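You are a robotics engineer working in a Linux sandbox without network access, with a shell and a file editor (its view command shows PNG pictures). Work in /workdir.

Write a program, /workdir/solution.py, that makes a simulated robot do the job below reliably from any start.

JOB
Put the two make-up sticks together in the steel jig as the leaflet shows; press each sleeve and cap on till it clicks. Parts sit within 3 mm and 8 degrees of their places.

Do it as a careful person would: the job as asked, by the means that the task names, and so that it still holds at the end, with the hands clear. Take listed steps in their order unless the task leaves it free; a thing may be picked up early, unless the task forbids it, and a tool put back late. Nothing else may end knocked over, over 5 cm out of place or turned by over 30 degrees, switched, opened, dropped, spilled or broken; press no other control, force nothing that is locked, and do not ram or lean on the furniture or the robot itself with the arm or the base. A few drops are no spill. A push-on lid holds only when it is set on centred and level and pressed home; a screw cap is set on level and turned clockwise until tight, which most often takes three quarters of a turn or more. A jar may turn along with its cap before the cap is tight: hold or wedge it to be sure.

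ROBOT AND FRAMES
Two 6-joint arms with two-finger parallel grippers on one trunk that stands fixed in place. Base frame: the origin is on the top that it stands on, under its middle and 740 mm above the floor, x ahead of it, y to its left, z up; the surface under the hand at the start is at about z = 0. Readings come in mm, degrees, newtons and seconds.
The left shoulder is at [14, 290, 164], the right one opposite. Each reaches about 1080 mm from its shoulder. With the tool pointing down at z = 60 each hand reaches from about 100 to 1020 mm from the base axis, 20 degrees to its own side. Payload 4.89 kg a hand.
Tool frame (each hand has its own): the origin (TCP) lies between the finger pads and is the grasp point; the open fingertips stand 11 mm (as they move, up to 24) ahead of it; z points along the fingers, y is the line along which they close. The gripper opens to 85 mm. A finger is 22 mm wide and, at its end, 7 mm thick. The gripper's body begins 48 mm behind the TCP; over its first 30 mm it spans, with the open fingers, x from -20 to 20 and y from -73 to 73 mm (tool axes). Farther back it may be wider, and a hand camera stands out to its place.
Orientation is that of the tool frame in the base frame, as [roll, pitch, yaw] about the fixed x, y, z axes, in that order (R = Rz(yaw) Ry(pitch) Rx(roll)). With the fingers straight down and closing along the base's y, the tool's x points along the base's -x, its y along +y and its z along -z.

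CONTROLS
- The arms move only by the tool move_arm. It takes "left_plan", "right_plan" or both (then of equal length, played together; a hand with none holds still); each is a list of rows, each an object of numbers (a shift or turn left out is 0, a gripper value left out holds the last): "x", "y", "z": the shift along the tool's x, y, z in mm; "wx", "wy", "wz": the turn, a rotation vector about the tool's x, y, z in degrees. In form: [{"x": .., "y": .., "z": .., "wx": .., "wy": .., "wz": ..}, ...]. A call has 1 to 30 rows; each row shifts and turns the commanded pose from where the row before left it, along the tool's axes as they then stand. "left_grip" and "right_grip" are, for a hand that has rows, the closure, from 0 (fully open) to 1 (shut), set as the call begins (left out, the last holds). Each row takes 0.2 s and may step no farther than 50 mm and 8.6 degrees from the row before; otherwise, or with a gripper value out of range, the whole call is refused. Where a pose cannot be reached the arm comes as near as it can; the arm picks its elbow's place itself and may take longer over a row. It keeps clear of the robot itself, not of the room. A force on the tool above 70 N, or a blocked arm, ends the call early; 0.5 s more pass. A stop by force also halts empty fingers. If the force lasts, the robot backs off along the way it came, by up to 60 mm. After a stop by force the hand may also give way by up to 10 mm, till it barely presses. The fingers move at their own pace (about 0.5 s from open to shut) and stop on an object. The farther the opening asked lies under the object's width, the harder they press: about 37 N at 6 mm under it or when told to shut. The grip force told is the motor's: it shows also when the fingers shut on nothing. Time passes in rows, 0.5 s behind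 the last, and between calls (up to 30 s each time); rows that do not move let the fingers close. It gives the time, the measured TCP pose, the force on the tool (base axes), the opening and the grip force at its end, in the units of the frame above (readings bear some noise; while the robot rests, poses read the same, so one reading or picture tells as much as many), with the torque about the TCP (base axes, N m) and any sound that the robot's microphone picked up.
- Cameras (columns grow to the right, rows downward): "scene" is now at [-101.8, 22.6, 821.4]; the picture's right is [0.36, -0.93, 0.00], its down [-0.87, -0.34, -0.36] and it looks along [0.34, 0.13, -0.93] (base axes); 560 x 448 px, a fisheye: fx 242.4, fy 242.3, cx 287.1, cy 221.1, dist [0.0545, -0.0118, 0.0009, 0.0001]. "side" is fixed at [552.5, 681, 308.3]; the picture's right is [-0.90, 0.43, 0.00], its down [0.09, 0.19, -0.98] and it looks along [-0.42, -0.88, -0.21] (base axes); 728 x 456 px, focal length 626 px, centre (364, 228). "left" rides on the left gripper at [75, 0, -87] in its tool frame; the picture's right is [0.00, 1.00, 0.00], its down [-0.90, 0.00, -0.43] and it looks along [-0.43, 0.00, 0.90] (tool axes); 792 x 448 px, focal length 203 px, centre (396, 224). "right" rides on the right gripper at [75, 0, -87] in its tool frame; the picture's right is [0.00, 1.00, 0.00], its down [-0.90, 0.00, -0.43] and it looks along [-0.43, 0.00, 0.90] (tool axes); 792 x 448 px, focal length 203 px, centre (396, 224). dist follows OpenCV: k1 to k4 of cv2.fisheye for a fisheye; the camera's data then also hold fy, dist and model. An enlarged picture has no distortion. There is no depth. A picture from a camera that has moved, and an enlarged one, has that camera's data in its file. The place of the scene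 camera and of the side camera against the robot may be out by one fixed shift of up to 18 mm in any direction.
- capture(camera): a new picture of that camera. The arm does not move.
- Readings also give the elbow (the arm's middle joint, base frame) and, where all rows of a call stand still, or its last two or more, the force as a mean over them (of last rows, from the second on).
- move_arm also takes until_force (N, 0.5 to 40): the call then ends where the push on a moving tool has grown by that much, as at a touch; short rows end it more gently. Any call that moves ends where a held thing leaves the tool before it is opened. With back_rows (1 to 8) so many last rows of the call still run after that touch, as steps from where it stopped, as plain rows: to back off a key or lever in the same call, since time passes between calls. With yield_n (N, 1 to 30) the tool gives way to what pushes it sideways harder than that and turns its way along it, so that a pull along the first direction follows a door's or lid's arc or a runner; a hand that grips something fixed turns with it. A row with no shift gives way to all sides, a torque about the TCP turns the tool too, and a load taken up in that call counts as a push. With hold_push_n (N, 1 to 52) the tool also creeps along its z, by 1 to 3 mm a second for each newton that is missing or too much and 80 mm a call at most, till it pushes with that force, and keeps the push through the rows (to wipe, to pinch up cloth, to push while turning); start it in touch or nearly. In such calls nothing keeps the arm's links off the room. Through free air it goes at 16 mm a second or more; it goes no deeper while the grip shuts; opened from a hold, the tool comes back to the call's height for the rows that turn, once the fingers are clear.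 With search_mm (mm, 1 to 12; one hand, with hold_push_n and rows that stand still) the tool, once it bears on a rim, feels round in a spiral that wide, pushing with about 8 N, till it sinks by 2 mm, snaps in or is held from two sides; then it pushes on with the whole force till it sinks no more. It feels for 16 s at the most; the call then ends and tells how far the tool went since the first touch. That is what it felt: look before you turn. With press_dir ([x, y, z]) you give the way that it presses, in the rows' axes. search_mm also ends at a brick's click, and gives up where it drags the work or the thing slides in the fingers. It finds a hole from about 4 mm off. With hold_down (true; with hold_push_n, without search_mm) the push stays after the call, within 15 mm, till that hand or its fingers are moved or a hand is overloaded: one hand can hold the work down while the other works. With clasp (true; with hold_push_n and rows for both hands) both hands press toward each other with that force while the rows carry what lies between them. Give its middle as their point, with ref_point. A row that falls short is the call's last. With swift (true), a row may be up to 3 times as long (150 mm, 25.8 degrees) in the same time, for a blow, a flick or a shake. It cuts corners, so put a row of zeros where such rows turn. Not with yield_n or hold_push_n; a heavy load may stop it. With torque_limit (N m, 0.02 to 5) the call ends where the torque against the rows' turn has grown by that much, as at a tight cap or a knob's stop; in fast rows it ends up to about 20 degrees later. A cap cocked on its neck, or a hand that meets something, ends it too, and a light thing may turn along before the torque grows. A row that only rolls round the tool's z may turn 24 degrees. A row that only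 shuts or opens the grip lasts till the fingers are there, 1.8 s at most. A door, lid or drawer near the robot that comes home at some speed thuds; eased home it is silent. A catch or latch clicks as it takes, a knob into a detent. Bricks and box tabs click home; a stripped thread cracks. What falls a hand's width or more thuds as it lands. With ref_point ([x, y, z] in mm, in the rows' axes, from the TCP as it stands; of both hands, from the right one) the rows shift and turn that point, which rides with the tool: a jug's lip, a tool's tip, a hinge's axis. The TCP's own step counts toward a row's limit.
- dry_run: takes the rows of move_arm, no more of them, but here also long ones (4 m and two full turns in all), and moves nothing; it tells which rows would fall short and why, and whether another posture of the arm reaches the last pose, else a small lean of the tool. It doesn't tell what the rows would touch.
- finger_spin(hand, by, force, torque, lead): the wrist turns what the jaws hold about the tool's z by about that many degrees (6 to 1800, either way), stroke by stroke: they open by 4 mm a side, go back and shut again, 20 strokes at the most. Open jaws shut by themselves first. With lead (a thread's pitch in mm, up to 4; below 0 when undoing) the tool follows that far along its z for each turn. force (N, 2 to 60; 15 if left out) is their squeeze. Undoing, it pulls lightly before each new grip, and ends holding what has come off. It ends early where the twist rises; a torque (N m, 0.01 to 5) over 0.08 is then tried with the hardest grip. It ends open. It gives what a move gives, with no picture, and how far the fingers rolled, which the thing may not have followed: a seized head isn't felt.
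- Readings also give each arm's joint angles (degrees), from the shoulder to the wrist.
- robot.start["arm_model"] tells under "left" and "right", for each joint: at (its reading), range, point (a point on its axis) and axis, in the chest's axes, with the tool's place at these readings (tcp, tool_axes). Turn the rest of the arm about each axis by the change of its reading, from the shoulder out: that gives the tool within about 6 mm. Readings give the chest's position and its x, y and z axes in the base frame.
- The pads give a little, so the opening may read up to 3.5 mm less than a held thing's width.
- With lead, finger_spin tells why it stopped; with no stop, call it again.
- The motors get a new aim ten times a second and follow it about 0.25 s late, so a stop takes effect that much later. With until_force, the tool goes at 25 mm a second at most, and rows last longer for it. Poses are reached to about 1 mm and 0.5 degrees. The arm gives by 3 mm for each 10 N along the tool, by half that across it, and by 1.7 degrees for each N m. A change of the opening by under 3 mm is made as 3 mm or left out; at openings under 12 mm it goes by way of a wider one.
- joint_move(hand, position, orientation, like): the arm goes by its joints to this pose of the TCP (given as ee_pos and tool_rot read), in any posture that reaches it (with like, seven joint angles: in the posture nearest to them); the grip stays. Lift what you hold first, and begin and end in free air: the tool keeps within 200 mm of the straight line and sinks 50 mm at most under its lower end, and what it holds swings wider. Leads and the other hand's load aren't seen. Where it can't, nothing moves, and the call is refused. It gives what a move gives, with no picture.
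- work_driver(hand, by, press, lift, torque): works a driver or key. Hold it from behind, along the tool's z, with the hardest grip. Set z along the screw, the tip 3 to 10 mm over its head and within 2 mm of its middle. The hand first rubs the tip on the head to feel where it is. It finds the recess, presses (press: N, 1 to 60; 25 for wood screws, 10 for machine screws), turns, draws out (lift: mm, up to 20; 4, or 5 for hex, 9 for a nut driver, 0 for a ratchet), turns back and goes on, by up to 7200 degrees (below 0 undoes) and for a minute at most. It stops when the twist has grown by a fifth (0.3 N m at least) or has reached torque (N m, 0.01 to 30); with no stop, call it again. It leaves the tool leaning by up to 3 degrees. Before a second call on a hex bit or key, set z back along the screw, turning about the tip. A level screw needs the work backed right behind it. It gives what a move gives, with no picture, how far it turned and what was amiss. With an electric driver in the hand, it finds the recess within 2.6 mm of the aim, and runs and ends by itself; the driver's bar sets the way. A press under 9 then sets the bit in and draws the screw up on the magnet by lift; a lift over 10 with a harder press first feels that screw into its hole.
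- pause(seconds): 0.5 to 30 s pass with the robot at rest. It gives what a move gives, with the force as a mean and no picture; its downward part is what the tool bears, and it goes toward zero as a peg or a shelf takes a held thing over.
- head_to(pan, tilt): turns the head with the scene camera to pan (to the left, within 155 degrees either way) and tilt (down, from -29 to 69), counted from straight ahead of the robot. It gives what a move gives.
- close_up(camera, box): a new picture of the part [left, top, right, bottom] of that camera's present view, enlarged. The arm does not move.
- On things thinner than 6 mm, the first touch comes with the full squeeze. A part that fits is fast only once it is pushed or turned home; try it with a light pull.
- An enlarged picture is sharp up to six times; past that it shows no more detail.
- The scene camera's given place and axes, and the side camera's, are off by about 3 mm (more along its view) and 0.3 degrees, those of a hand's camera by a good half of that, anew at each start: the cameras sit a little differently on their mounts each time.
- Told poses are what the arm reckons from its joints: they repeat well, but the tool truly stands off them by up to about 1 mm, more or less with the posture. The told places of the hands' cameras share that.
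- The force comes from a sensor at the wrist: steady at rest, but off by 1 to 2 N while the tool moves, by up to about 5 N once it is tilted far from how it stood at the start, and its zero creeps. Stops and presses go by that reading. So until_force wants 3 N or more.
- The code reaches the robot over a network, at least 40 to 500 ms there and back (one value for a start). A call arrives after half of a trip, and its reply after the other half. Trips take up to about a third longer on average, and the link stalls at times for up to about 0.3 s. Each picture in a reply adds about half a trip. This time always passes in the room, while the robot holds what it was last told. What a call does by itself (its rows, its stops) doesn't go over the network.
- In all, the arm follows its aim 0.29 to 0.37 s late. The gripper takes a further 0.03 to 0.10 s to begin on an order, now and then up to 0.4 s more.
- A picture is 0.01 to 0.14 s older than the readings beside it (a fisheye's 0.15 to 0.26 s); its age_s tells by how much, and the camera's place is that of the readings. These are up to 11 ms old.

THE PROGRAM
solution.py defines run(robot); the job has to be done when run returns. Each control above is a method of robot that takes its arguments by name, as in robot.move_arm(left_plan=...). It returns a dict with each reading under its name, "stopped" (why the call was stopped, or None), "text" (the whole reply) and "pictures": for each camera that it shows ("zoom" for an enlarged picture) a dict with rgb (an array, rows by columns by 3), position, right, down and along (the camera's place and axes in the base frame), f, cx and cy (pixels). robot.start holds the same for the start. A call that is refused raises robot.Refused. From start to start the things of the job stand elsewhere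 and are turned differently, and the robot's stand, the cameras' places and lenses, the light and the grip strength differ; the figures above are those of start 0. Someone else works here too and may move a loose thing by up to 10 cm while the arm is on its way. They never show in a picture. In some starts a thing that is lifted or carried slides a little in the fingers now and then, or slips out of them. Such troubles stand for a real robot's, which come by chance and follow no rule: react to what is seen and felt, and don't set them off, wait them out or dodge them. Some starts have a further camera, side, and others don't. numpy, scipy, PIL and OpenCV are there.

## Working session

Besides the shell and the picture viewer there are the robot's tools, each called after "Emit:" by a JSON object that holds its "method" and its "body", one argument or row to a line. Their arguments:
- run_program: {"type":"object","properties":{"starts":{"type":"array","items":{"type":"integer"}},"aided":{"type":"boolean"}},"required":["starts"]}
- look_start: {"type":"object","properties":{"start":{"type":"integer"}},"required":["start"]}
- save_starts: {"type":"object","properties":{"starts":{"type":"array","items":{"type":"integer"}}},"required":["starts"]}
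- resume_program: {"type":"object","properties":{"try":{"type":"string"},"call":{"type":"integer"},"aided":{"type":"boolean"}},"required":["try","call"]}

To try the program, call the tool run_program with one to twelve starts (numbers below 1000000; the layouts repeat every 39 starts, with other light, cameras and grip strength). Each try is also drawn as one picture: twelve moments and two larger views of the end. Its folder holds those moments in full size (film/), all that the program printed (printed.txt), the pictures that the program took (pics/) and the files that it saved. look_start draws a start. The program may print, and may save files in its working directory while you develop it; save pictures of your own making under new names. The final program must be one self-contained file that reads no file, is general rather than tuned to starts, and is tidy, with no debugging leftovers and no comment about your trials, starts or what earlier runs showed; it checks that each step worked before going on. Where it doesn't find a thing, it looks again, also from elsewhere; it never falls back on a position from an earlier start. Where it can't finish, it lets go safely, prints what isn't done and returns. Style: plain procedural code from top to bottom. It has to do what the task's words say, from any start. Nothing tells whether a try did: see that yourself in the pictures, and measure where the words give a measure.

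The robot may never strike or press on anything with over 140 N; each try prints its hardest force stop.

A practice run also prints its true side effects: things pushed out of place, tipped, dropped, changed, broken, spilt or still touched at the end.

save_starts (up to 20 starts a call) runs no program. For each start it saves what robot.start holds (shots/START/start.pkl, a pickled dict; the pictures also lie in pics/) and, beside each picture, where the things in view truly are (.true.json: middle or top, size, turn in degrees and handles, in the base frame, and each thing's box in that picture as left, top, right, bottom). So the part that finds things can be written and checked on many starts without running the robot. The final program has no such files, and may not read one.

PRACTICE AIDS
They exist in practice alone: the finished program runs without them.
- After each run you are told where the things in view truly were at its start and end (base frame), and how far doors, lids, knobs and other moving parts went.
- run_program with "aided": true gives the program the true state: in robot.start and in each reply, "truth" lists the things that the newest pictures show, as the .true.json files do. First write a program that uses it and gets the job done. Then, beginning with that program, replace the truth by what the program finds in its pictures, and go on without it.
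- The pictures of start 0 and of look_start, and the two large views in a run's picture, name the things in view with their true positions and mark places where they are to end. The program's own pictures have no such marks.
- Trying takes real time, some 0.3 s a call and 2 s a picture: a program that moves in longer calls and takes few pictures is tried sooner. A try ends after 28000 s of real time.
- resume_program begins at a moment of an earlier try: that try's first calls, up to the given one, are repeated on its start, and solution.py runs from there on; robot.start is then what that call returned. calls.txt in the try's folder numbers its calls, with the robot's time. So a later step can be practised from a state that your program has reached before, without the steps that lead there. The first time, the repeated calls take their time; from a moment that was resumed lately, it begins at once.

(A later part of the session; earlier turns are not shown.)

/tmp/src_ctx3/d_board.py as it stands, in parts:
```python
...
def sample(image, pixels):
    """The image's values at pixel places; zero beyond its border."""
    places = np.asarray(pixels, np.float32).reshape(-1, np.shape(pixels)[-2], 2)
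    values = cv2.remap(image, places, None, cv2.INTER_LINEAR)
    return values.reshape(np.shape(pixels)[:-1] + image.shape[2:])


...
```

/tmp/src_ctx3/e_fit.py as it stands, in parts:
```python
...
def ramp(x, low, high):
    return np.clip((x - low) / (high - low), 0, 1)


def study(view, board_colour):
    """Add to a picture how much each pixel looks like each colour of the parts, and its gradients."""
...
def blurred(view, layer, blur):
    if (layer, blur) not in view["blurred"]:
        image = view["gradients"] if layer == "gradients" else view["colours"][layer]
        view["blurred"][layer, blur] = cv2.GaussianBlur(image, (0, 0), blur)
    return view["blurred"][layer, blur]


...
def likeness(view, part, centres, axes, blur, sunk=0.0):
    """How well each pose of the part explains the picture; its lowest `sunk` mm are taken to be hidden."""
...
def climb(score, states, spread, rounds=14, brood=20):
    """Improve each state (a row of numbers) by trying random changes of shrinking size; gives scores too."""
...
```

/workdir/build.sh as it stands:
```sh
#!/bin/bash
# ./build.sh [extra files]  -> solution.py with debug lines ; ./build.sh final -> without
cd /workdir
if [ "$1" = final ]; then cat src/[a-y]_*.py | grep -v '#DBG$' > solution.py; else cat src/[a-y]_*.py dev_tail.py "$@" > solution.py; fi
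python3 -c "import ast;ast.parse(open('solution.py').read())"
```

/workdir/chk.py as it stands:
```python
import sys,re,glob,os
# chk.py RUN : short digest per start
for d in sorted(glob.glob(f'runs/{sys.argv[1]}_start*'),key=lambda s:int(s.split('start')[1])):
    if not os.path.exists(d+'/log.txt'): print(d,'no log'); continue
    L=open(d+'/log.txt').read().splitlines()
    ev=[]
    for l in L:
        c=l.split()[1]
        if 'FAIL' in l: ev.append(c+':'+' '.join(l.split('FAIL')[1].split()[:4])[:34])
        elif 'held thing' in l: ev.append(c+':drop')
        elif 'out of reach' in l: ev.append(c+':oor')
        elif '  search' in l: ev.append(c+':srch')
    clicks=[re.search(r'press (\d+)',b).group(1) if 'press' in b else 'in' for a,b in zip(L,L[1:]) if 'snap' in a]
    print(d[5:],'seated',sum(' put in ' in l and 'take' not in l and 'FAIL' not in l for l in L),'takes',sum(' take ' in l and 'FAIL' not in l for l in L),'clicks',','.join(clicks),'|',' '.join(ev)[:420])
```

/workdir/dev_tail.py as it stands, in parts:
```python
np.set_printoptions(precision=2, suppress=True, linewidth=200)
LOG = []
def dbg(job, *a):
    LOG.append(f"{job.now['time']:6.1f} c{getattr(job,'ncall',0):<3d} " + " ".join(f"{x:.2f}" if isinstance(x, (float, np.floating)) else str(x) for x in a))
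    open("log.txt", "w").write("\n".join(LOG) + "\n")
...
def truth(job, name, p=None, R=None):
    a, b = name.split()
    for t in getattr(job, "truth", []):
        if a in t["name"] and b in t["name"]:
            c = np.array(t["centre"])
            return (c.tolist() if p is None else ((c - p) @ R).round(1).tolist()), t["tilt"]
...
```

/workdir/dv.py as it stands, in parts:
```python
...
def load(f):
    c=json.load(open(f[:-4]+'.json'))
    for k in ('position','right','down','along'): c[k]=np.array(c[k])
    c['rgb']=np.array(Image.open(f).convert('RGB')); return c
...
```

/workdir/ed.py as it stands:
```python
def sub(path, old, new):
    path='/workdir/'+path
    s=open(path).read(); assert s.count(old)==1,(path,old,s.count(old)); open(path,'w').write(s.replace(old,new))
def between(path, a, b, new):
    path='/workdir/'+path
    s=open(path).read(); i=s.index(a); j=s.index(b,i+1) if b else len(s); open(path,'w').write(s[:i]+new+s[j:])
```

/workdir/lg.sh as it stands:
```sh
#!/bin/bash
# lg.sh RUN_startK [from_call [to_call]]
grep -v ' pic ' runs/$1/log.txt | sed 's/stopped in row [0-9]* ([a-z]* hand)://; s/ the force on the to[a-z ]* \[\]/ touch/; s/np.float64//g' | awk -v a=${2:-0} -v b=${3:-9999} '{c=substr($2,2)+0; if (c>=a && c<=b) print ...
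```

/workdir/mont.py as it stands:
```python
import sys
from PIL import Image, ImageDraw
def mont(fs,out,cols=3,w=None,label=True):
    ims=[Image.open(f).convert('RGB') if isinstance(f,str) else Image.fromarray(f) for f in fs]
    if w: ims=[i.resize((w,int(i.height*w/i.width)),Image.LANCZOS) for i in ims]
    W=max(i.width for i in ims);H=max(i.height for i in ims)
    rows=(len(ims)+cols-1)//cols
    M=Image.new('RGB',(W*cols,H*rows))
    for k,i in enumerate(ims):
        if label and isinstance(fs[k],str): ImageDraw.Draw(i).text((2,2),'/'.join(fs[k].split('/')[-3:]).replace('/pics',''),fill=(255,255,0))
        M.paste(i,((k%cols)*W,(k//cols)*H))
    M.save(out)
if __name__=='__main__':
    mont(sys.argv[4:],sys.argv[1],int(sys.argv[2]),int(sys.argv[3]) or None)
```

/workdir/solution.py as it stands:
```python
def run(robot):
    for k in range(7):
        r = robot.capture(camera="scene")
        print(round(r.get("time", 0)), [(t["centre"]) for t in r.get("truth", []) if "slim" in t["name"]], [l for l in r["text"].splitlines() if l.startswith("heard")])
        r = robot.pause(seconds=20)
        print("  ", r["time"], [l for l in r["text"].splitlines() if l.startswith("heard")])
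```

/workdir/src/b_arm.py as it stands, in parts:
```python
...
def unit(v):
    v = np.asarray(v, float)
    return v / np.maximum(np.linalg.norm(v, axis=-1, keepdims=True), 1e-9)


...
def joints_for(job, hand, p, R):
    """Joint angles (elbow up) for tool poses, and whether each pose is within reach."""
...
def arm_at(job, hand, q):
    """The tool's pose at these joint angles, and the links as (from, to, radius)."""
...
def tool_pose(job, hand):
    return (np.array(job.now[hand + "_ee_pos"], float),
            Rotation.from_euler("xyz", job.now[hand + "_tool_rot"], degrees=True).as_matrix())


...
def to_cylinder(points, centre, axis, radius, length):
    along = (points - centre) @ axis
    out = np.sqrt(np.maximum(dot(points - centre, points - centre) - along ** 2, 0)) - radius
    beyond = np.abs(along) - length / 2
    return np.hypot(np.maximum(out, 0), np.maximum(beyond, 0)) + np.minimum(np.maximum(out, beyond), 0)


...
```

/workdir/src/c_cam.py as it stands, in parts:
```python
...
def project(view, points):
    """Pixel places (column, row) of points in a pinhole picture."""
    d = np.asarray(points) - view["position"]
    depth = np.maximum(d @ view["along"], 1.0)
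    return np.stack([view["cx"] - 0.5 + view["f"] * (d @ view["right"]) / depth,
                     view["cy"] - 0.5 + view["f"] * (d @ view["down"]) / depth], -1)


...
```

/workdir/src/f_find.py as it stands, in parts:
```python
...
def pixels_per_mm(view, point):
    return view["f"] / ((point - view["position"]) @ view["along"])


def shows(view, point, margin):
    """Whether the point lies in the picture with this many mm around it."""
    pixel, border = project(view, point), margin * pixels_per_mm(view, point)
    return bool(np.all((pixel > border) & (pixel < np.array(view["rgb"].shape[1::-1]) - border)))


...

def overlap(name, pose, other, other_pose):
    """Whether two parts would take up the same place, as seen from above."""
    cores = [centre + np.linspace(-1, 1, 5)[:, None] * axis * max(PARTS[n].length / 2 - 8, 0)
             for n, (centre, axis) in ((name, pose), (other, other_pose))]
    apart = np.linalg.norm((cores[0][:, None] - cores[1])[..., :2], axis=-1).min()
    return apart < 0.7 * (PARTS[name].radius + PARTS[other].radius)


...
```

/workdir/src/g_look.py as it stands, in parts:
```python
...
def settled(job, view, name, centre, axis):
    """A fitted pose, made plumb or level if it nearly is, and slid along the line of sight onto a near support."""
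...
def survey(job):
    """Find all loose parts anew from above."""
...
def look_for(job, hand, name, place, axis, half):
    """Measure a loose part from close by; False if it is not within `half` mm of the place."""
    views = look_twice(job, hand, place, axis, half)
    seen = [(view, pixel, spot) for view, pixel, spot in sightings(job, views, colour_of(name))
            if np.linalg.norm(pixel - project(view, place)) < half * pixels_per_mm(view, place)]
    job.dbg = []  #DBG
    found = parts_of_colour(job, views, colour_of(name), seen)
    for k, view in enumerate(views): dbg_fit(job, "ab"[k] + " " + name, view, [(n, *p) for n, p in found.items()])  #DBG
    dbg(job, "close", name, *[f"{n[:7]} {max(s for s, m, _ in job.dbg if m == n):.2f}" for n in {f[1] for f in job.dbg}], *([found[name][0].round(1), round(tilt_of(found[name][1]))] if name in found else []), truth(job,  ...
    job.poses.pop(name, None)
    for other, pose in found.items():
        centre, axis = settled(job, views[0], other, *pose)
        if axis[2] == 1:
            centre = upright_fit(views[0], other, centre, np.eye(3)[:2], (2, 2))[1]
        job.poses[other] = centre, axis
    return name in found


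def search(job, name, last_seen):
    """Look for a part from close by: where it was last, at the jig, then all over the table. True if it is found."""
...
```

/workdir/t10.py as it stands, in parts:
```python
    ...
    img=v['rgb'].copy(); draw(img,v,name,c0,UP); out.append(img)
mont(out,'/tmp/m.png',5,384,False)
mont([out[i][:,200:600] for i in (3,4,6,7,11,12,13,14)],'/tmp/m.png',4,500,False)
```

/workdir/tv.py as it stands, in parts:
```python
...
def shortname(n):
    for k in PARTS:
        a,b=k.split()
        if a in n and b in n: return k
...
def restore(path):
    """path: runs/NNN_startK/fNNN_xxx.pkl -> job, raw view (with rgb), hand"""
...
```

```bash
cd /workdir && ./build.sh && cat > t14.py <<'E'
from tv import *
job,v,hand=restore(glob.glob('runs/019_start7/f005*.pkl')[0])
print({k:(v[0].round().tolist(),v[1].round(1).tolist()) for k,v in job.poses.items()})
print(job.now['right_joint angles'], job.now['right_elbow'], job.board)
p0,R=tool_pose(job,'right'); c=np.array([238,175,19.]); a=np.array([1,0,0.])
for d in (0,25,50,75):
    p=p0+d*R[:,2]; q,ok=joints_for(job,'right',p,R)
    _,_,links=arm_at(job,'right',q)
    print(d,np.degrees(q).round(),[ (round(float(min(to_cylinder(np.linspace(A,B,20),c,a,10.8,43))-r))) for A,B,r in links], 'low',[round(float(min(A[2],B[2])-r)) for A,B,r in links])
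    for A,B,r in links[3:]: print('     ',A.round(),B.round(),r)
E
python3 t14.py; ls runs/019_start7/film | head -3
```

```text
{'black base': ([407.0, 157.0, 18.0], [-0.0, -0.0, -1.0]), 'black cap': ([372.0, -155.0, 21.0], [0.3, -1.0, 0.0]), 'foundation refill': ([392.0, 15.0, 36.0], [0.0, 0.0, 1.0]), 'slim sleeve': ([239.0, 176.0, 19.0], [1.0, -0.2, 0.0]), 'wide sleeve': ([186.0, -272.0, 25.0], [0.0, 0.0, 1.0]), 'pink base': ([224.0, -161.0, 18.0], [-0.0, -0.0, -1.0]), 'pink cap': ([390.0, -331.0, 27.0], [0.8, 0.6, 0.1]), 'blush refill': ([198.0, -354.0, 32.0], [0.0, 0.0, 1.0])}
[67.3, 66.4, 0.0, 33.9, 54.0, 133.5, -33.3] [204.0, -57.9, 333.9] [ 317.33 -103.49]
0 [ 67.  66.  34.  54. 134. -33.] [552, 324, 310, 214, 231, 234, 147] low [100, 110, 271, 217, 219, 146, 95]
      [210. -61. 335.] [359. 295. 265.] 48
      [373. 289. 265.] [236. 347. 265.] 46
      [232. 337. 275.] [262. 410. 192.] 46
      [256. 422. 200.] [310. 328. 137.] 42
25 [ 66.  63.  42.  60. 134. -34.] [550, 343, 331, 207, 211, 212, 129] low [100, 110, 290, 203, 205, 134, 83]
      [214. -73. 354.] [367. 273. 251.] 48
      [381. 267. 251.] [245. 327. 251.] 46
      [240. 318. 262.] [273. 392. 180.] 46
      [267. 403. 187.] [321. 309. 125.] 42
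50 [ 65.  61.  48.  65. 135. -36.] [548, 357, 346, 198, 192, 190, 113] low [100, 110, 305, 189, 191, 121, 70]
      [218. -83. 369.] [375. 251. 237.] 48
      [389. 245. 237.] [254. 308. 237.] 46
      [249. 299. 248.] [284. 373. 167.] 46
      [278. 384. 175.] [332. 290. 112.] 42
75 [ 64.  59.  54.  70. 136. -37.] [546, 368, 357, 187, 173, 168, 100] low [100, 110, 316, 176, 178, 109, 58]
      [223. -92. 380.] [383. 230. 224.] 48
      [396. 223. 224.] [263. 289. 224.] 46
      [258. 280. 234.] [295. 354. 155.] 46
      [288. 365. 162.] [342. 272. 100.] 42
00_0s.png
01_77s.png
02_114s.png
```

```bash
cd /workdir && cat > t15.py <<'E'
# dataset of end faces: refit bases and caps in saved close views
from tv import *
import re,sys,pickle
out=[]
files=sorted(f for r in ('016','018','019') for f in glob.glob(f'runs/{r}_start*/f*_[ab]_*.pkl') if re.search('base|cap',f))
files=[f for k,f in enumerate(files) if '019' not in f or k%5<2]
print(len(files))
for f in files[int(sys.argv[1])::2]:
    name=' '.join(f[:-4].split('_')[-2:]); part=PARTS[name]
    try: job,v,hand=restore(f)
    except Exception as e: continue
    if name not in job.poses: continue
    c,a=job.poses[name]
    T=[t for t in job.truth if shortname(t['name'])==name]
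    if not T or np.linalg.norm(np.array(T[0]['centre'])-c)>9 or not shows(v,c,15): continue
    hand=min(HANDS,key=lambda h:np.linalg.norm(np.array(job.now[h+'_ee_pos'])-v['position']))
    view=study(v,job.colour[hand]); sc=pixels_per_mm(view,c)
    st=np.array([np.r_[c,a],np.r_[c,-a]]*2)
    for blur,size in ((1.5,2.5),(0.5,1.2),(0.35,0.5)):
        st,s=climb(lambda s:likeness(view,part,s[:,:3],unit(s[:,3:]),round(max(blur*sc,.7),1)),st,size*np.array([1,1,1,.03,.03,.03]),rounds=10)
    b=st[s.argmax()]
    out.append(dict(f=f,name=name,c=b[:3],a=unit(b[3:]),score=s.max(),tilt=T[0]['tilt'],hand=hand))
pickle.dump(out,open(f'/tmp/ends{sys.argv[1]}.pkl','wb')); print(len(out))
E
export OMP_NUM_THREADS=1; (python3 t15.py 0 & python3 t15.py 1; wait)
```

```text
790
394
790
395
```

```bash
cd /workdir && cat > t16.py <<'E'
from tv import *
import pickle
D=pickle.load(open('/tmp/ends0.pkl','rb'))+pickle.load(open('/tmp/ends1.pkl','rb'))
out=[]
for d in D:
    job,v,hand=restore(d['f']); part=PARTS[d['name']]; c,a=d['c'],d['a']
    if d['score']<0.8: continue
    s=np.sign((v['position']-c)@a); end=c+s*a*part.length/2; eye=unit(v['position']-end); facing=eye@(s*a)
    if facing<0.15: continue
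    u=unit(eye-facing*s*a); w=np.cross(s*a,u)
    g=np.linspace(-1.25,1.25,80)*part.radius
    P=project(v,end+g[:,None,None]*u+g[None,:,None]*w)
    rgb=v['rgb'].astype(np.float32)*(BOARD_COLOUR/job.colour[d['hand']]).astype(np.float32)
    d.update(patch=sample(cv2.GaussianBlur(rgb,(0,0),0.8),P),facing=facing,said_open=bool(part.bores[int(s>0)]),scale=pixels_per_mm(v,c),up=(s*a)[2])
    out.append(d)
pickle.dump(out,open('/tmp/ends.pkl','wb')); print(len(out))
E
python3 t16.py; cat > t17.py <<'E'
from tv import *
import pickle,sys
D=pickle.load(open('/tmp/ends.pkl','rb'))
g=np.linspace(-1.25,1.25,80); r=np.hypot(g[:,None],g)
def feat(d):
    part=PARTS[d['name']]; b=np.sqrt(d['patch'].mean(2)+4); m=r<0.72
    A=np.c_[np.ones(m.sum()),np.broadcast_to(g[:,None],r.shape)[m],np.broadcast_to(g,r.shape)[m]]
    res=b[m]-A@np.linalg.lstsq(A,b[m],rcond=None)[0]
    return res.std()
rows=[]
for name in ('black base','pink base','black cap','pink cap'):
    S=sorted([d for d in D if d['name']==name],key=feat); print(name,len(S))
    S=[S[int(i)] for i in np.linspace(0,len(S)-1,54)]
    tiles=[]
    for d in S:
        t=(np.clip(d['patch']/255,0,1)**(0.6 if 'black' in name else 1)*255).astype('u1').copy()
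        cv2.putText(t,f"{feat(d):.2f}{'o' if d['said_open'] else 'c'}",(0,11),0,0.42,(255,255,0),1); cv2.putText(t,f"{d['facing']:.2f}",(0,78),0,0.38,(0,255,0),1); tiles.append(t)
    rows+=[np.hstack(tiles[i:i+18]) for i in range(0,54,18)]
cv2.imwrite('/tmp/m.png',np.vstack(rows)[...,::-1])
E
python3 t17.py
```

```text
630
black base 323
pink base 60
black cap 141
pink cap 106
```

View /tmp/m.png

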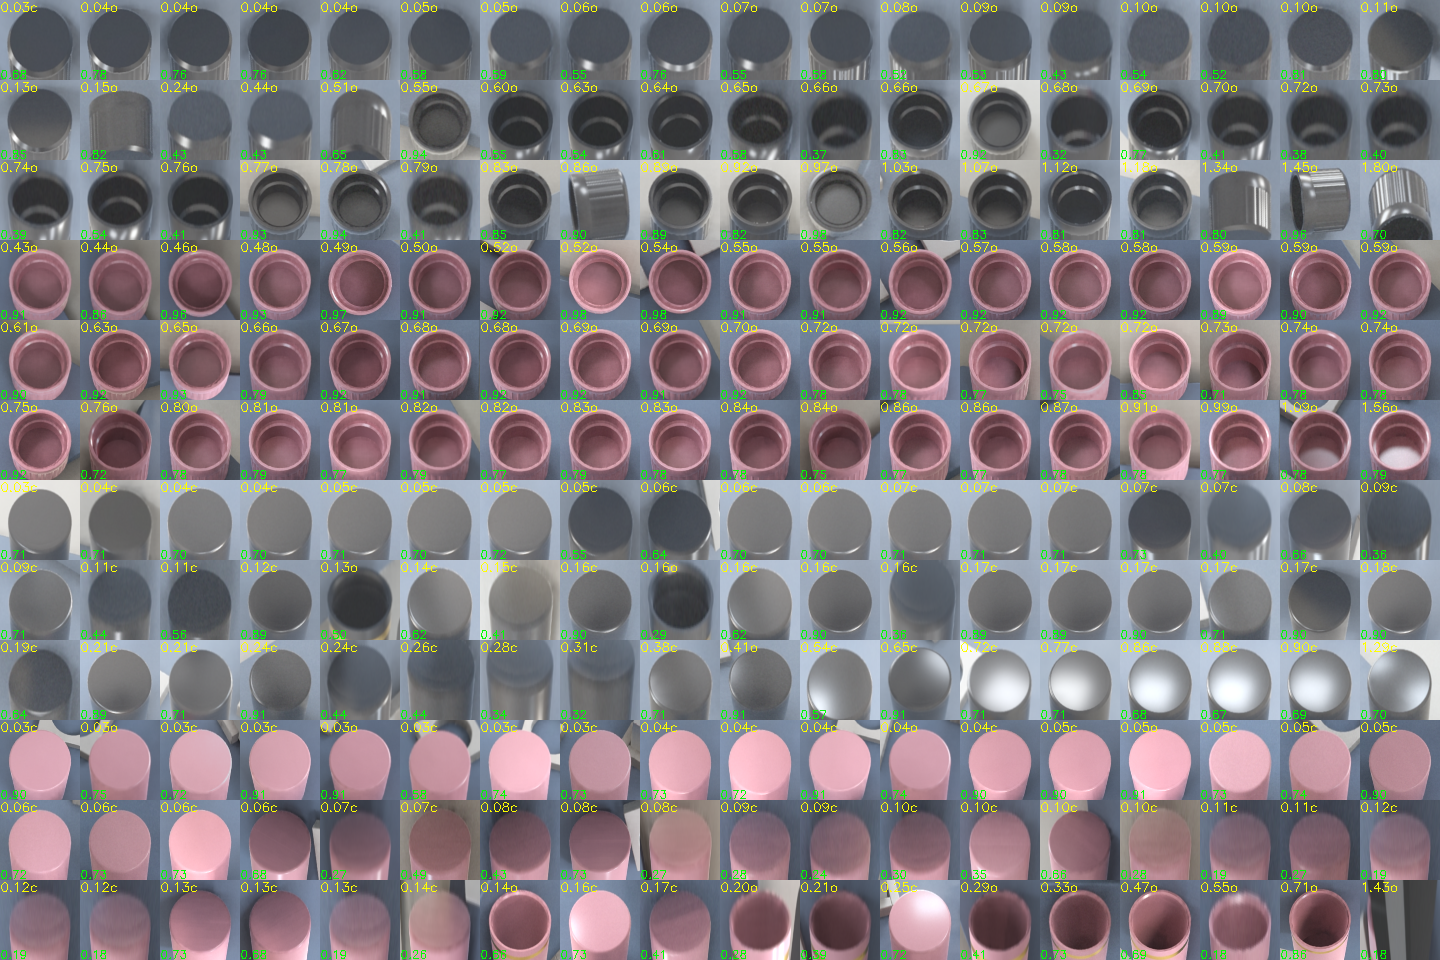

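```bash
cd /workdir && cat > t18.py <<'E'
from tv import *
import pickle,sys
D=pickle.load(open('/tmp/ends.pkl','rb'))
def cue(view,part,centre,axis):
    side=np.sign((view["position"]-centre)@axis); end=centre+side*axis*part.length/2
    eye=unit(view["position"]-end); facing=eye@axis*side
    across=unit(np.cross(axis,eye))
    lines=end+part.radius*(np.linspace(-0.3,0.3,5)[:,None,None]*across+np.linspace(-0.55,0.7,40)[:,None]*np.cross(across,axis)*-1)
    xx,_,yy,_=np.moveaxis(sample(blurred(view,"gradients",1.0),project(view,lines)),-1,0)
    e=np.sqrt(xx+yy)
    return np.median(e.max(1)),np.median(e.max(1)-np.median(e,1)),np.median(e)
for d in D:
    job,v,hand=restore(d['f']); view=study(v,job.colour[d['hand']])
    d['cue']=cue(view,PARTS[d['name']],d['c'],d['a'])
pickle.dump(D,open('/tmp/ends.pkl','wb'))
E
python3 t18.py; sed -i 's/^def feat(d):/def feat(d):\n    return d["cue"][1]/; s/feat(d):.2f/feat(d):.1f/' t17.py; python3 t17.py
```

```text
black base 323
pink base 60
black cap 141
pink cap 106
```

View /tmp/m.png

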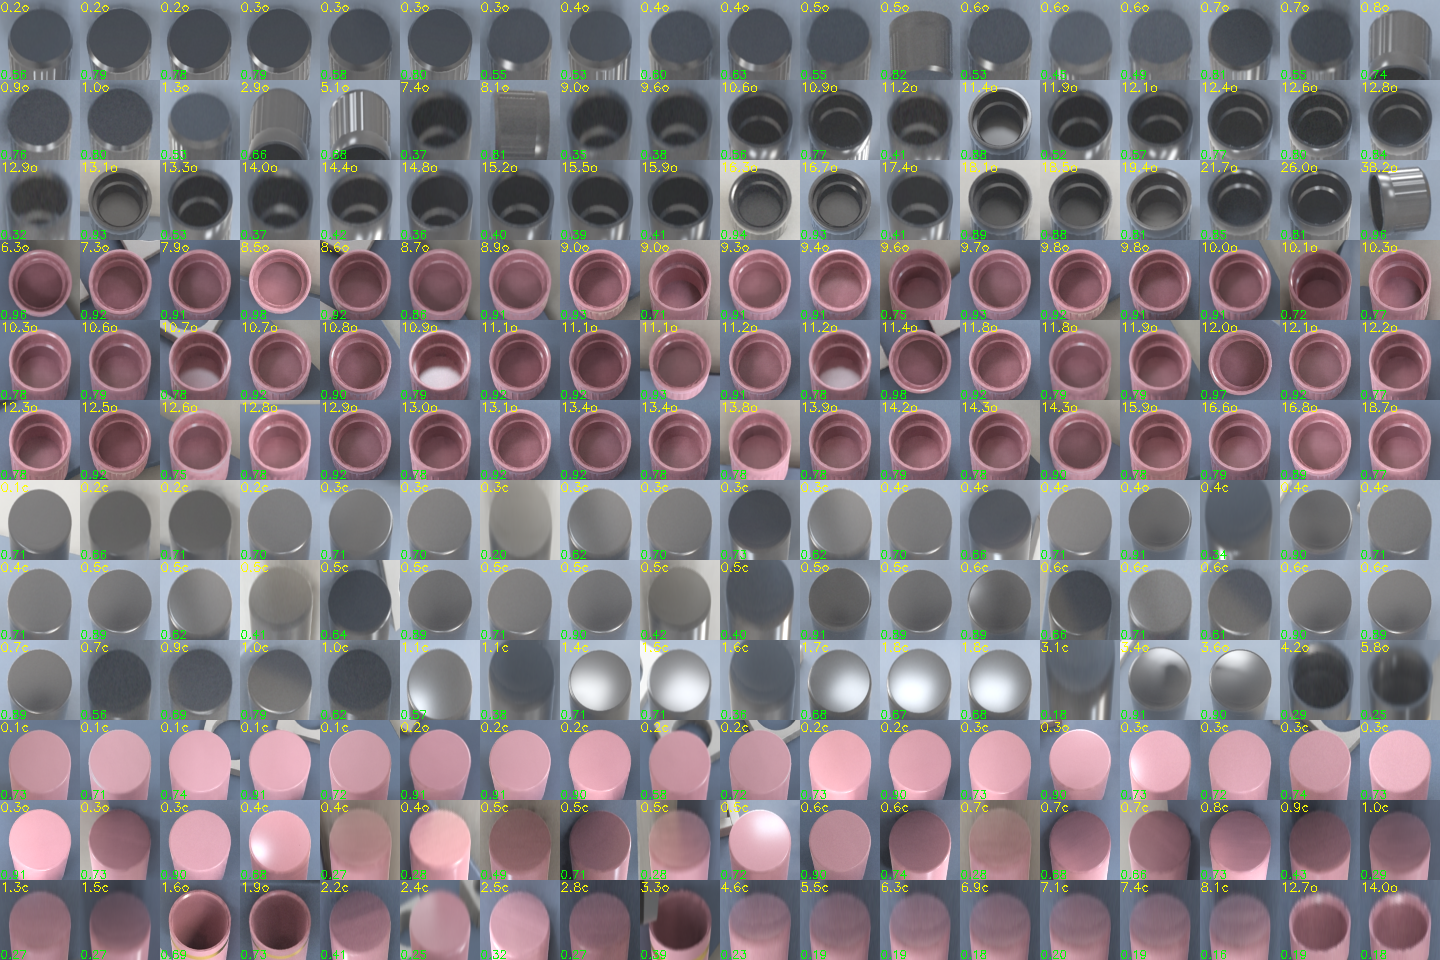

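```bash
cd /workdir && grep -h "close.*cap" runs/01[68]_start*/log.txt | grep -E "\], [0-9]\)$" | awk '{for(i=1;i<=NF;i++) if ($i ~ /^\(\[/) {print $(i-1); break}}' | sort -n | uniq -c | paste -s
cat > e_tmp.py <<'E'
from ed import *
sub('src/f_find.py','''def overlap(name''','''def opens_toward(view, part, centre, axis):
    """How surely a close picture shows that a base is open toward the axis (above zero) or away from it (below).

    The open end has a sharp step in it; the closed end is smooth.
    """
    side = np.sign((view["position"] - centre) @ axis)
    end = centre + side * axis * part.length / 2
    eye = unit(view["position"] - end)
    across = unit(np.cross(axis, eye))
    lines = end + part.radius * (np.linspace(-0.3, 0.3, 5)[:, None, None] * across
                                 + np.linspace(-0.55, 0.7, 40)[:, None] * np.cross(axis, across))
    xx, _, yy, visible = np.moveaxis(sample(blurred(view, "gradients", 1.0), project(view, lines)), -1, 0)
    edges = np.sqrt(xx + yy)
    step = np.median(edges.max(1) - np.median(edges, 1))
    return side * visible.min() * ramp(abs(eye @ axis), 0.3, 0.6) * np.clip(step - 4, -3, 3)


def overlap(name''')
sub('src/g_look.py','''    for other, pose in found.items():
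        centre, axis = settled(job, views[0], other, *pose)
''','''    for other, (centre, axis) in found.items():
        if PARTS[other].kind == "base": dbg(job, "  opens", [opens_toward(view, PARTS[other], centre, axis).round(1) for view in views], axis, truth(job, other))  #DBG
        if PARTS[other].kind == "base" and sum(opens_toward(view, PARTS[other], centre, axis) for view in views) < 0:
            axis = -axis
        axis = -axis if other in FLIP else axis  #DBG
        centre, axis = settled(job, views[0], other, centre, axis)
''')
sub('dev_tail.py','LOG = []','LOG = []\nFLIP = set()')
E
python3 e_tmp.py
cat > dev_flip.py <<'E'
FLIP |= {"black base", "pink base", "black cap", "pink cap"}
_sd = set_down
def set_down(job, grip):
    ok = _sd(job, grip)
    if ok and grip.purpose == "stand" and grip.name in FLIP:
        FLIP.remove(grip.name); dbg(job, "FLIPPED", grip.name)
        survey(job)
    return ok
E
./build.sh dev_flip.py; grep -n "np.cross(across,axis)\*-1" t18.py | wc -l
```

```text
     13 0	     55 1	      4 2	      1 179
1
```

Emit:
{"method": "run_program", "body": {
  "starts": [6,7,9,10],
  "aided": true
}}

```text
start 6: the program ran to its end; ended at 1300 s after 641 calls; force stops 0; side effects: none; picture: runs/021_start6/film.png
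truly, at the start (base frame, mm): black twist base middle [203.0, -56.0, 18.0], turned 39.0 degrees; foundation refill middle [407.0, 165.0, 36.0], turned -147.0 degrees; pink twist base middle [224.0, 115.0, 18.0], turned -35.0 degrees; blush refill middle [255.0, -352.0, 24.0], turned -129.0 degrees; slim gold sleeve middle [376.0, 244.0, 19.0], turned 166.0 degrees; black stick cap middle [298.0, 152.0, 21.0], turned -10.0 degrees; wide gold sleeve middle [371.0, 95.0, 26.0], turned 52.0 degrees; pink stick cap middle [187.0, -133.0, 25.0], turned 93.0 degrees; stick leaflet middle [590.0, -49.0, 133.0], turned -85.0 degrees; blue work board middle [316.0, -5.0, 7.0], turned -90.0 degrees; steel jig middle [286.0, -5.0, 18.0], turned -90.0 degrees
truly, at the end (base frame, mm): black twist base middle [286.0, 27.0, 30.0], turned -158.0 degrees; foundation refill middle [287.0, 27.0, 55.0], turned 4.0 degrees; pink twist base middle [286.0, -38.0, 30.0], turned -112.0 degrees; blush refill middle [287.0, -38.0, 51.0], turned 85.0 degrees; slim gold sleeve middle [286.0, 27.0, 57.0], turned -141.0 degrees; black stick cap middle [286.0, 27.0, 65.0], turned -127.0 degrees; wide gold sleeve middle [286.0, -38.0, 53.0], turned -137.0 degrees; pink stick cap middle [286.0, -38.0, 61.0], turned 165.0 degrees

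start 7: the program ran to its end; ended at 949 s after 479 calls; force stops 0; side effects: none; picture: runs/021_start7/film.png
truly, at the start (base frame, mm): black twist base middle [405.0, 155.0, 18.0], turned 136.0 degrees; foundation refill middle [391.0, 12.0, 36.0], turned -140.0 degrees; pink twist base middle [221.0, -163.0, 18.0], turned -112.0 degrees; blush refill middle [194.0, -357.0, 32.0], turned -165.0 degrees; slim gold sleeve middle [238.0, 175.0, 19.0], turned 169.0 degrees; black stick cap middle [369.0, -157.0, 21.0], turned -80.0 degrees; wide gold sleeve middle [183.0, -274.0, 26.0], turned -139.0 degrees; pink stick cap middle [388.0, -337.0, 25.0], turned 38.0 degrees; stick leaflet middle [592.0, -67.0, 133.0], turned -85.0 degrees
truly, at the end (base frame, mm): black twist base middle [287.0, -72.0, 30.0], turned -21.0 degrees; foundation refill middle [287.0, -72.0, 55.0], turned 27.0 degrees; pink twist base middle [285.0, -138.0, 30.0], turned 158.0 degrees; blush refill middle [286.0, -138.0, 51.0], turned -131.0 degrees; slim gold sleeve middle [269.0, 652.0, -178.0], turned -58.0 degrees; black stick cap middle [368.0, -157.0, 21.0], turned -164.0 degrees; wide gold sleeve middle [183.0, -274.0, 26.0], turned -139.0 degrees; pink stick cap middle [388.0, -336.0, 25.0], turned 118.0 degrees
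The slim sleeve was not found.
Not done: slim sleeve, wide sleeve, black cap, pink cap

start 9: the program ran to its end; ended at 1355 s after 673 calls; force stops 0; side effects: none; picture: runs/021_start9/film.png
truly, at the start (base frame, mm): black twist base middle [158.0, 127.0, 18.0], turned 39.0 degrees; foundation refill middle [354.0, 158.0, 36.0], turned -179.0 degrees; pink twist base middle [150.0, -87.0, 18.0], turned 120.0 degrees; blush refill middle [317.0, 23.0, 32.0], turned -45.0 degrees; slim gold sleeve middle [289.0, 453.0, 11.0], turned -91.0 degrees; black stick cap middle [165.0, 49.0, 21.0], turned 162.0 degrees; wide gold sleeve middle [253.0, -46.0, 26.0], turned -174.0 degrees; pink stick cap middle [375.0, 14.0, 25.0], turned -173.0 degrees; stick leaflet middle [538.0, 136.0, 133.0], turned -85.0 degrees; blue work board middle [266.0, 95.0, 7.0], turned -90.0 degrees; steel jig middle [236.0, 95.0, 18.0], turned -90.0 degrees
truly, at the end (base frame, mm): black twist base middle [236.0, 128.0, 30.0], turned -156.0 degrees; foundation refill middle [236.0, 128.0, 55.0], turned -12.0 degrees; pink twist base middle [236.0, 62.0, 30.0], turned -76.0 degrees; blush refill middle [236.0, 62.0, 51.0], turned -160.0 degrees; slim gold sleeve middle [236.0, 128.0, 57.0], turned -125.0 degrees; black stick cap middle [236.0, 128.0, 65.0], turned -31.0 degrees; wide gold sleeve middle [236.0, 62.0, 53.0], turned 22.0 degrees; pink stick cap middle [236.0, 62.0, 61.0], turned 80.0 degrees

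start 10: the program ran to its end; ended at 1223 s after 622 calls; force stops 0; side effects: none; picture: runs/021_start10/film.png
truly, at the start (base frame, mm): black twist base middle [428.0, 248.0, 18.0], turned 128.0 degrees; foundation refill middle [283.0, 241.0, 36.0], turned -26.0 degrees; pink twist base middle [356.0, 73.0, 18.0], turned -126.0 degrees; blush refill middle [199.0, -72.0, 32.0], turned 4.0 degrees; slim gold sleeve middle [199.0, -25.0, 19.0], turned 178.0 degrees; black stick cap middle [380.0, 158.0, 21.0], turned 178.0 degrees; wide gold sleeve middle [423.0, -271.0, 26.0], turned -174.0 degrees; pink stick cap middle [270.0, -280.0, 25.0], turned -170.0 degrees; stick leaflet middle [591.0, -19.0, 133.0], turned -92.0 degrees; blue work board middle [316.0, -5.0, 7.0], turned -90.0 degrees; steel jig middle [286.0, -5.0, 18.0], turned -90.0 degrees
truly, at the end (base frame, mm): black twist base middle [286.0, 28.0, 30.0], turned -157.0 degrees; foundation refill middle [287.0, 28.0, 55.0], turned 115.0 degrees; pink twist base middle [287.0, -37.0, 30.0], turned 143.0 degrees; blush refill middle [287.0, -37.0, 51.0], turned -160.0 degrees; slim gold sleeve middle [286.0, 28.0, 57.0], turned 146.0 degrees; black stick cap middle [286.0, 28.0, 65.0], turned 21.0 degrees; wide gold sleeve middle [287.0, -37.0, 53.0], turned 51.0 degrees; pink stick cap middle [287.0, -37.0, 61.0], turned -136.0 degrees
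```

```bash
cd /workdir; python3 chk.py 021 | cut -c1-400; grep -h "opens" runs/021_start*/log.txt | sed 's/np.float[0-9]*//g; s/  */ /g' | cut -d' ' -f5- | cut -c1-90 | awk '{printf "%s | ", $0; if (NR%2==0) print ""}' | head -30; echo; grep -h "dropped" runs/021*/log.txt; W=200 ./lg.sh 021_start7 0 60 | cut -c1-230;  grep -n "slim\|thud" runs/021_start7/log.txt | grep -o "^[0-9]*: *[0-9.]* c[0-9]*\|'slim sleeve': ([^)]*)\|thud" | paste -s | sed 's/\t/ /g' | cut -c1-500
```

```text
021_start6 seated 8 takes 23 clicks 22,22,22,22 | c140:srch c425:srch c622:srch
021_start7 seated 4 takes 12 clicks  | c273:srch c301:srch c328:srch
021_start9 seated 8 takes 25 clicks 22,22,22,22 | c41:drop c256:drop c516:srch c558:drop c654:srch
021_start10 seated 8 takes 23 clicks 32,22,22,22 | c366:srch c375:drop
[(3.0), (3.0)] [-0.05 -0.01 1. ] ([428.0, 248.0, 18.0], 0) | [(3.0), (3.0)] [0.02 0.05 1. ] ([428.0, 248.0, 18.0], 0) | 
[(-3.0), (-2.7)] [0.01 1. 0.03] ([420.0, 236.0, 21.0], 90) | [(-3.0), (-3.0)] [-0.06 0.01 1. ] ([406.0, 235.0, 18.0], 180) | 
[(-3.0), (-3.0)] [-0.01 0.06 1. ] ([406.0, 235.0, 18.0], 180) | [(2.9), (2.6)] [-0.01 1. 0.01] ([420.0, 221.0, 21.0], 90) | 
[(3.0), (3.0)] [-0.07 0. 1. ] ([406.0, 235.0, 18.0], 0) | [(3.0), (3.0)] [ 0.01 -0.01 1. ] ([356.0, 73.0, 18.0], 0) | 
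[(2.9), (3.0)] [-0.01 -0. 1. ] ([356.0, 73.0, 18.0], 0) | [(-3.0), (-3.0)] [0. 1. 0.02] ([391.0, 55.0, 25.0], 90) | 
[(-3.0), (-3.0)] [-0. 0.01 1. ] ([391.0, 54.0, 18.0], 180) | [(-3.0), (-3.0)] [-0.01 -0.02 1. ] ([391.0, 54.0, 18.0], 180) | 
[(3.0), (3.0)] [-0. 1. 0.01] ([392.0, 27.0, 25.0], 90) | [(3.0), (3.0)] [-0.01 -0. 1. ] ([391.0, 41.0, 18.0], 0) | 
[(3.0), (3.0)] [-0.08 -0.07 0.99] ([203.0, -56.0, 18.0], 0) | [(3.0), (3.0)] [ 0.05 -0.02 1. ] ([203.0, -56.0, 18.0], 0) | 
[(-1.1), (-2.4)] [-0.5 0.86 0.05] ([374.0, -6.0, 21.0], 90) | [(-3.0), (-3.0)] [-0.04 -0.03 1. ] ([360.0, 10.0, 18.0], 180) | 
[(-3.0), (-3.0)] [ 0.04 -0.02 1. ] ([360.0, 10.0, 18.0], 180) | [(3.0), (3.0)] [-0.52 0.85 0.11] ([376.0, -19.0, 21.0], 90) | 
[(3.0), (3.0)] [-0.03 -0.06 1. ] ([361.0, -34.0, 18.0], 0) | [(3.0), (3.0)] [-0. -0. 1.] ([224.0, 115.0, 18.0], 0) | 
[(3.0), (3.0)] [-0. 0.01 1. ] ([224.0, 115.0, 18.0], 0) | [(3.0), (3.0)] [-0.01 0.02 1. ] ([224.0, 115.0, 18.0], 0) | 
[(-0.8), (-2.2)] [-0.5 -0.86 0.03] ([375.0, -20.0, 25.0], 90) | [(-3.0), (-3.0)] [-0.01 0.01 1. ] ([360.0, -51.0, 18.0], 180) | 
[(-3.0), (-3.0)] [-0.02 -0. 1. ] ([360.0, -51.0, 18.0], 180) | [(3.0), (3.0)] [0.01 1. 0.01] ([389.0, -50.0, 25.0], 90) | 
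[(3.0), (3.0)] [-0.01 0.01 1. ] ([390.0, -36.0, 18.0], 0) | [(3.0), (3.0)] [-0.01 0.03 1. ] ([405.0, 155.0, 18.0], 0) | 
[(3.0), (3.0)] [0.03 0.04 1. ] ([405.0, 155.0, 18.0], 0) | [(0.0), (-0.6)] [-0. 1. 0.05] ([421.0, 107.0, 21.0], 90) | 
[(-3.0), (-3.0)] [-0.04 0.02 1. ] ([211.0, 105.0, 18.0], 180) | [(-3.0), (-3.0)] [ 0.03 -0.04 1. ] ([211.0, 105.0, 18.0], 180) | 
[(0.6), (1.8)] [ 0.47 0.88 -0. ] ([212.0, 78.0, 21.0], 90) | [(3.0), (3.0)] [-0.02 -0.02 1. ] ([213.0, -43.0, 18.0], 0) | 
[(3.0), (3.0)] [0.01 0.01 1. ] ([221.0, -163.0, 18.0], 0) | [(2.9), (3.0)] [0.01 0.01 1. ] ([221.0, -163.0, 18.0], 0) | 
[(-0.6), (-2.0)] [-0.5 -0.87 0.02] ([212.0, 137.0, 25.0], 90) | [(-3.0), (-3.0)] [-0.01 0.01 1. ] ([212.0, 107.0, 18.0], 180) | 
[(-3.0), (-3.0)] [ 0. -0. 1.] ([212.0, 107.0, 18.0], 180) | [(2.5), (2.0)] [0.5 0.87 0.01] ([210.0, 92.0, 25.0], 90) | 
[(3.0), (3.0)] [0. 0.01 1. ] ([212.0, 93.0, 18.0], 0) | [(3.0), (3.0)] [-0.03 0.04 1. ] ([158.0, 127.0, 18.0], 0) | 
[(3.0), (3.0)] [-0. -0.05 1. ] ([158.0, 127.0, 18.0], 0) | [(3.0), (3.0)] [-0.05 0. 1. ] ([331.0, -139.0, 18.0], 0) | 
[(3.0), (3.0)] [ 0.01 -0.03 1. ] ([331.0, -139.0, 18.0], 0) | [(-0.6), (-0.4)] [-0. 1. 0.] ([354.0, -71.0, 21.0], 90) | 
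[(-3.0), (-3.0)] [-0.06 -0.02 1. ] ([370.0, -71.0, 18.0], 180) | [(0.9), (-3.0)] [0.01 0.06 1. ] ([370.0, -71.0, 18.0], 180) | 
[(3.0), (3.0)] [ 0.5 -0.86 0.04] ([355.0, -146.0, 21.0], 90) | [(3.0), (3.0)] [-0.06 -0. 1. ] ([295.0, -159.0, 18.0], 0) | 
[(3.0), (3.0)] [-0. 0. 1.] ([150.0, -87.0, 18.0], 0) | [(3.0), (3.0)] [ 0. -0.01 1. ] ([150.0, -87.0, 18.0], 0) | 
[(-0.9), (-2.2)] [-0.01 -1. 0.02] ([354.0, -70.0, 25.0], 90) | [(-3.0), (-3.0)] [-0.01 -0. 1. ] ([355.0, -85.0, 18.0], 180) | 
[(-3.0), (-3.0)] [-0.02 0.02 1. ] ([355.0, -85.0, 18.0], 180) | [(3.0), (3.0)] [0. 0. 1.] ([389.0, -143.0, 18.0], 0) | 

 758.6 c375   dropped slim sleeve at [287.8   29.88  85.75] [ 0.02 -0.01  1.  ]
  85.0 c41    dropped black base at [ 354.72 -130.42   53.51] [0.5  0.87 0.  ]
 538.2 c256   dropped pink base at [ 361.27 -107.8    74.89] [ 0.19  0.89 -0.42]
1118.9 c558   dropped pink cap at [353.04  68.49  68.21] [0.51 0.86 0.  ]
  15.6 c10  jig [(3.46), (1.5)] [ 287.24 -103.43   23.11] [-1.72  1.01 -4.89]
  20.0 c13  survey {'black base': ([406.0, 158.0, 20.0], 8), 'black cap': ([372.0, -155.0, 21.0], 90), 'foundation refill': ([392.0, 15.0, 36.0], 0), 'slim sleeve': ([239.0, 177.0, 19.0], 90), 'wide s
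  50.2 c20  close black base black b 1.51 black c 0.39 [406.9 153.8  17.2] 2 ([405.0, 155.0, 18.0], 0)
  50.2 c20    opens [(3.0), (3.0)] [-0.01  0.03  1.  ] ([405.0, 155.0, 18.0], 0)
  63.9 c28  close black base black b 1.47 black c 0.50 [405.3 154.8  15.5] 3 ([405.0, 155.0, 18.0], 0)
  63.9 c28    opens [(3.0), (3.0)] [0.03 0.04 1.  ] ([405.0, 155.0, 18.0], 0)
  70.4 c31  take black base lay left short 0.90 spare 16 w 26.00 z [-0.22 -0.84 -0.5 ] x [-0.13 -0.48  0.87]
  74.7 c34    ! None ['heard: thud']
  74.7 c34  carry black base 41 rows; low end z [37, 53, 70, 57, 41, 31, 28, 33, 46, 67, 76, 76, 57, 36]
  88.1 c37  set down black base at [421.92 106.77  21.  ] off [0.48 0.38 1.72]
 101.9 c47  close black base black b 1.02 black c 0.38 [421.4 106.6  17.5] 87 ([421.0, 107.0, 21.0], 90)
 101.9 c47    opens [(0.0), (-0.6)] [-0.    1.    0.05] ([421.0, 107.0, 21.0], 90)
 108.4 c50  take black base stand left short 0.65 spare 16 w 26.00 z [ 0.   -0.71 -0.71] x [ 0.   -0.71  0.71]
 112.3 c53  carry black base 46 rows; low end z [40, 74, 109, 111, 87, 67, 54, 46, 45, 50, 61, 77, 98, 94, 60, 38]
 128.7 c56  set down black base at [211.92 106.46  18.  ] off [-0.44 -1.03  1.85]
 133.0 c59  FLIPPED black base
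6:  20.0 c13 'slim sleeve': ([239.0, 177.0, 19.0], 90) 16:  74.7 c34 thud 164: 739.3 c336 165: 739.3 c336 166: 739.3 c336 167: 756.8 c343 168: 756.8 c343 169: 756.8 c343 170: 765.1 c349 171: 765.1 c349 172: 765.1 c349 173: 772.0 c355 174: 772.0 c355 175: 772.0 c355 176: 780.9 c361 177: 780.9 c361 178: 780.9 c361 179: 789.9 c367 180: 789.9 c367 181: 789.9 c367 182: 798.5 c373 183: 798.5 c373 184: 798.5 c373 185: 805.8 c379 186: 805.8 c379 187: 805.8 c379 188: 813.7 c385 189: 813.7 c385 190: 813.7
```

```bash
cd /workdir && cat > t19.py <<'E'
import json,glob,numpy as np
for k in range(39):
    T={}
    for f in glob.glob(f'shots/{k}/pics/*.true.json'):
        j=json.load(open(f)); j=j if isinstance(j,list) else j.get('things',j)
        for t in j: T[t['name']]=t
    if 'blue work board' not in T: 
        print(k,'no board'); continue
    b=np.array(T['blue work board']['centre'][:2])
    for n,t in T.items():
        if any(w in n for w in('base','cap','sleeve','refill')):
            c=np.array(t['centre']); d=np.array([140,280])-np.abs(c[:2]-b); e=d.min()
            if -14<e<12 and t['tilt']>5 and t['tilt']<175: print(k,n,c,'edge',d,'tilt',t['tilt'])
E
python3 t19.py
```

```text
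2 no board
3 no board
6 pink stick cap [ 187. -133.   25.] edge [ 11. 152.] tilt 90
7 no board
8 no board
10 pink stick cap [ 270. -280.   25.] edge [94.  5.] tilt 90
11 slim gold sleeve [341. 266.  19.] edge [115.   9.] tilt 90
12 black twist base [360. 332.  15.] edge [96. -7.] tilt 42
14 no board
16 no board
17 pink twist base [ 120. -115.   16.] edge [ -6. 120.] tilt 28
19 no board
22 no board
23 black twist base [ 117. -132.   15.] edge [ -9. 203.] tilt 29
25 pink twist base [ 360. -292.   16.] edge [96. -7.] tilt 26
25 slim gold sleeve [ 177. -123.   19.] edge [  1. 162.] tilt 90
26 slim gold sleeve [179. 205.  19.] edge [ 3. 20.] tilt 90
27 no board
28 slim gold sleeve [384. 175.  19.] edge [72.  0.] tilt 90
29 pink twist base [ 270. -292.   16.] edge [94. -7.] tilt 25
30 no board
31 no board
35 black stick cap [293. 217.  21.] edge [117.   8.] tilt 90
36 black twist base [165.  70.  14.] edge [-11. 105.] tilt 24
38 pink stick cap [121. -86.  25.] edge [ -5. 199.] tilt 90
```

```bash
cd /workdir && sed -i "s/    if 'blue work board' not in T: /    if 'blue work board' not in T:\n        import dv; from solution import board_in\n        s=[board_in(dv.load(f'shots\/{k}\/pics\/'+x)) for x in __import__('os').listdir(f'shots\/{k}\/pics') if x.endswith(('left.png','right.png'))]; s=[x for x in s if x]\n        if s: m=s[0][0]; T['blue work board']={'centre':[216+50*round((m[0]-216)\/50),-5+50*round((m[1]+5)\/50)]}\n    if 'blue work board' not in T: /" t19.py && python3 t19.py | grep -v "base"; grep -A9 "^start 2\b\|^== 2\b" truth_tab.txt | head; head -14 truth_tab.txt | cut -c1-200
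```

```text
2 no board
3 no board
6 pink stick cap [ 187. -133.   25.] edge [ 11. 152.] tilt 90
7 no board
8 no board
10 pink stick cap [ 270. -280.   25.] edge [94.  5.] tilt 90
11 slim gold sleeve [341. 266.  19.] edge [115.   9.] tilt 90
14 no board
16 no board
19 no board
22 no board
25 slim gold sleeve [ 177. -123.   19.] edge [  1. 162.] tilt 90
26 slim gold sleeve [179. 205.  19.] edge [ 3. 20.] tilt 90
27 no board
28 slim gold sleeve [384. 175.  19.] edge [72.  0.] tilt 90
30 no board
31 no board
35 black stick cap [293. 217.  21.] edge [117.   8.] tilt 90
38 pink stick cap [121. -86.  25.] edge [ -5. 199.] tilt 90
== start 0 ['scene', 'right', 'left', 'side'] L [551.4, 104.5, 253.8] R [462.7, -427.6, 315.6] [21.3, 68.8] [0.1, 0.1, 164.1]
   black stick cap      [410.0, 48.0, 21.0] [26.0, 26.0, 50.0] yaw 116.0 tilt 90 [8.0, 34.0] 
   black twist base     [282.0, 174.0, 18.0] [26.0, 26.0, 20.0] yaw 121.0 tilt 0 [8.0, 28.0] 
   blue work board      [316.0, -105.0, 7.0] [560.0, 280.0, 14.0] yaw -90.0 tilt 0 [0.0, 14.0] 
   blush refill         [192.0, -193.0, 32.0] [25.0, 25.0, 48.0] yaw 95.0 tilt 0 [8.0, 56.0] 
   foundation refill    [314.0, 240.0, 28.0] [18.0, 18.0, 56.0] yaw -88.0 tilt 0 [0.0, 56.0] 
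   pink stick cap       [209.0, -354.0, 25.0] [34.0, 34.0, 42.0] yaw -117.0 tilt 90 [8.0, 42.0] 
   pink twist base      [371.0, -437.0, 10.0] [34.0, 34.0, 20.0] yaw -48.0 tilt 0 [0.0, 20.0] 
   slim gold sleeve     [436.0, 129.0, 19.0] [22.0, 22.0, 43.0] yaw 160.0 tilt 90 [8.0, 30.0] 
   steel jig            [286.0, -105.0, 18.0] [130.0, 56.0, 20.0] yaw -90.0 tilt 0 [8.0, 28.0] 
   stick leaflet        [597.0, -154.0, 133.0] [420.0, 193.0, 265.0] yaw -94.0 tilt 0 [0.0, 265.0] 
   wide gold sleeve     [223.0, -258.0, 26.0] [29.0, 29.0, 35.0] yaw -112.0 tilt 0 [8.0, 43.0] 
== start 1 ['scene', 'right', 'left', 'side'] L [549.0, 383.2, 342.4] R [554.8, -80.7, 259.2] [-0.1, 68.8] [-0.0, 0.0, 163.9]
   black stick cap      [396.0, 117.0, 21.0] [26.0, 26.0, 50.0] yaw -75.0 tilt 90 [8.0, 34.0] 
```

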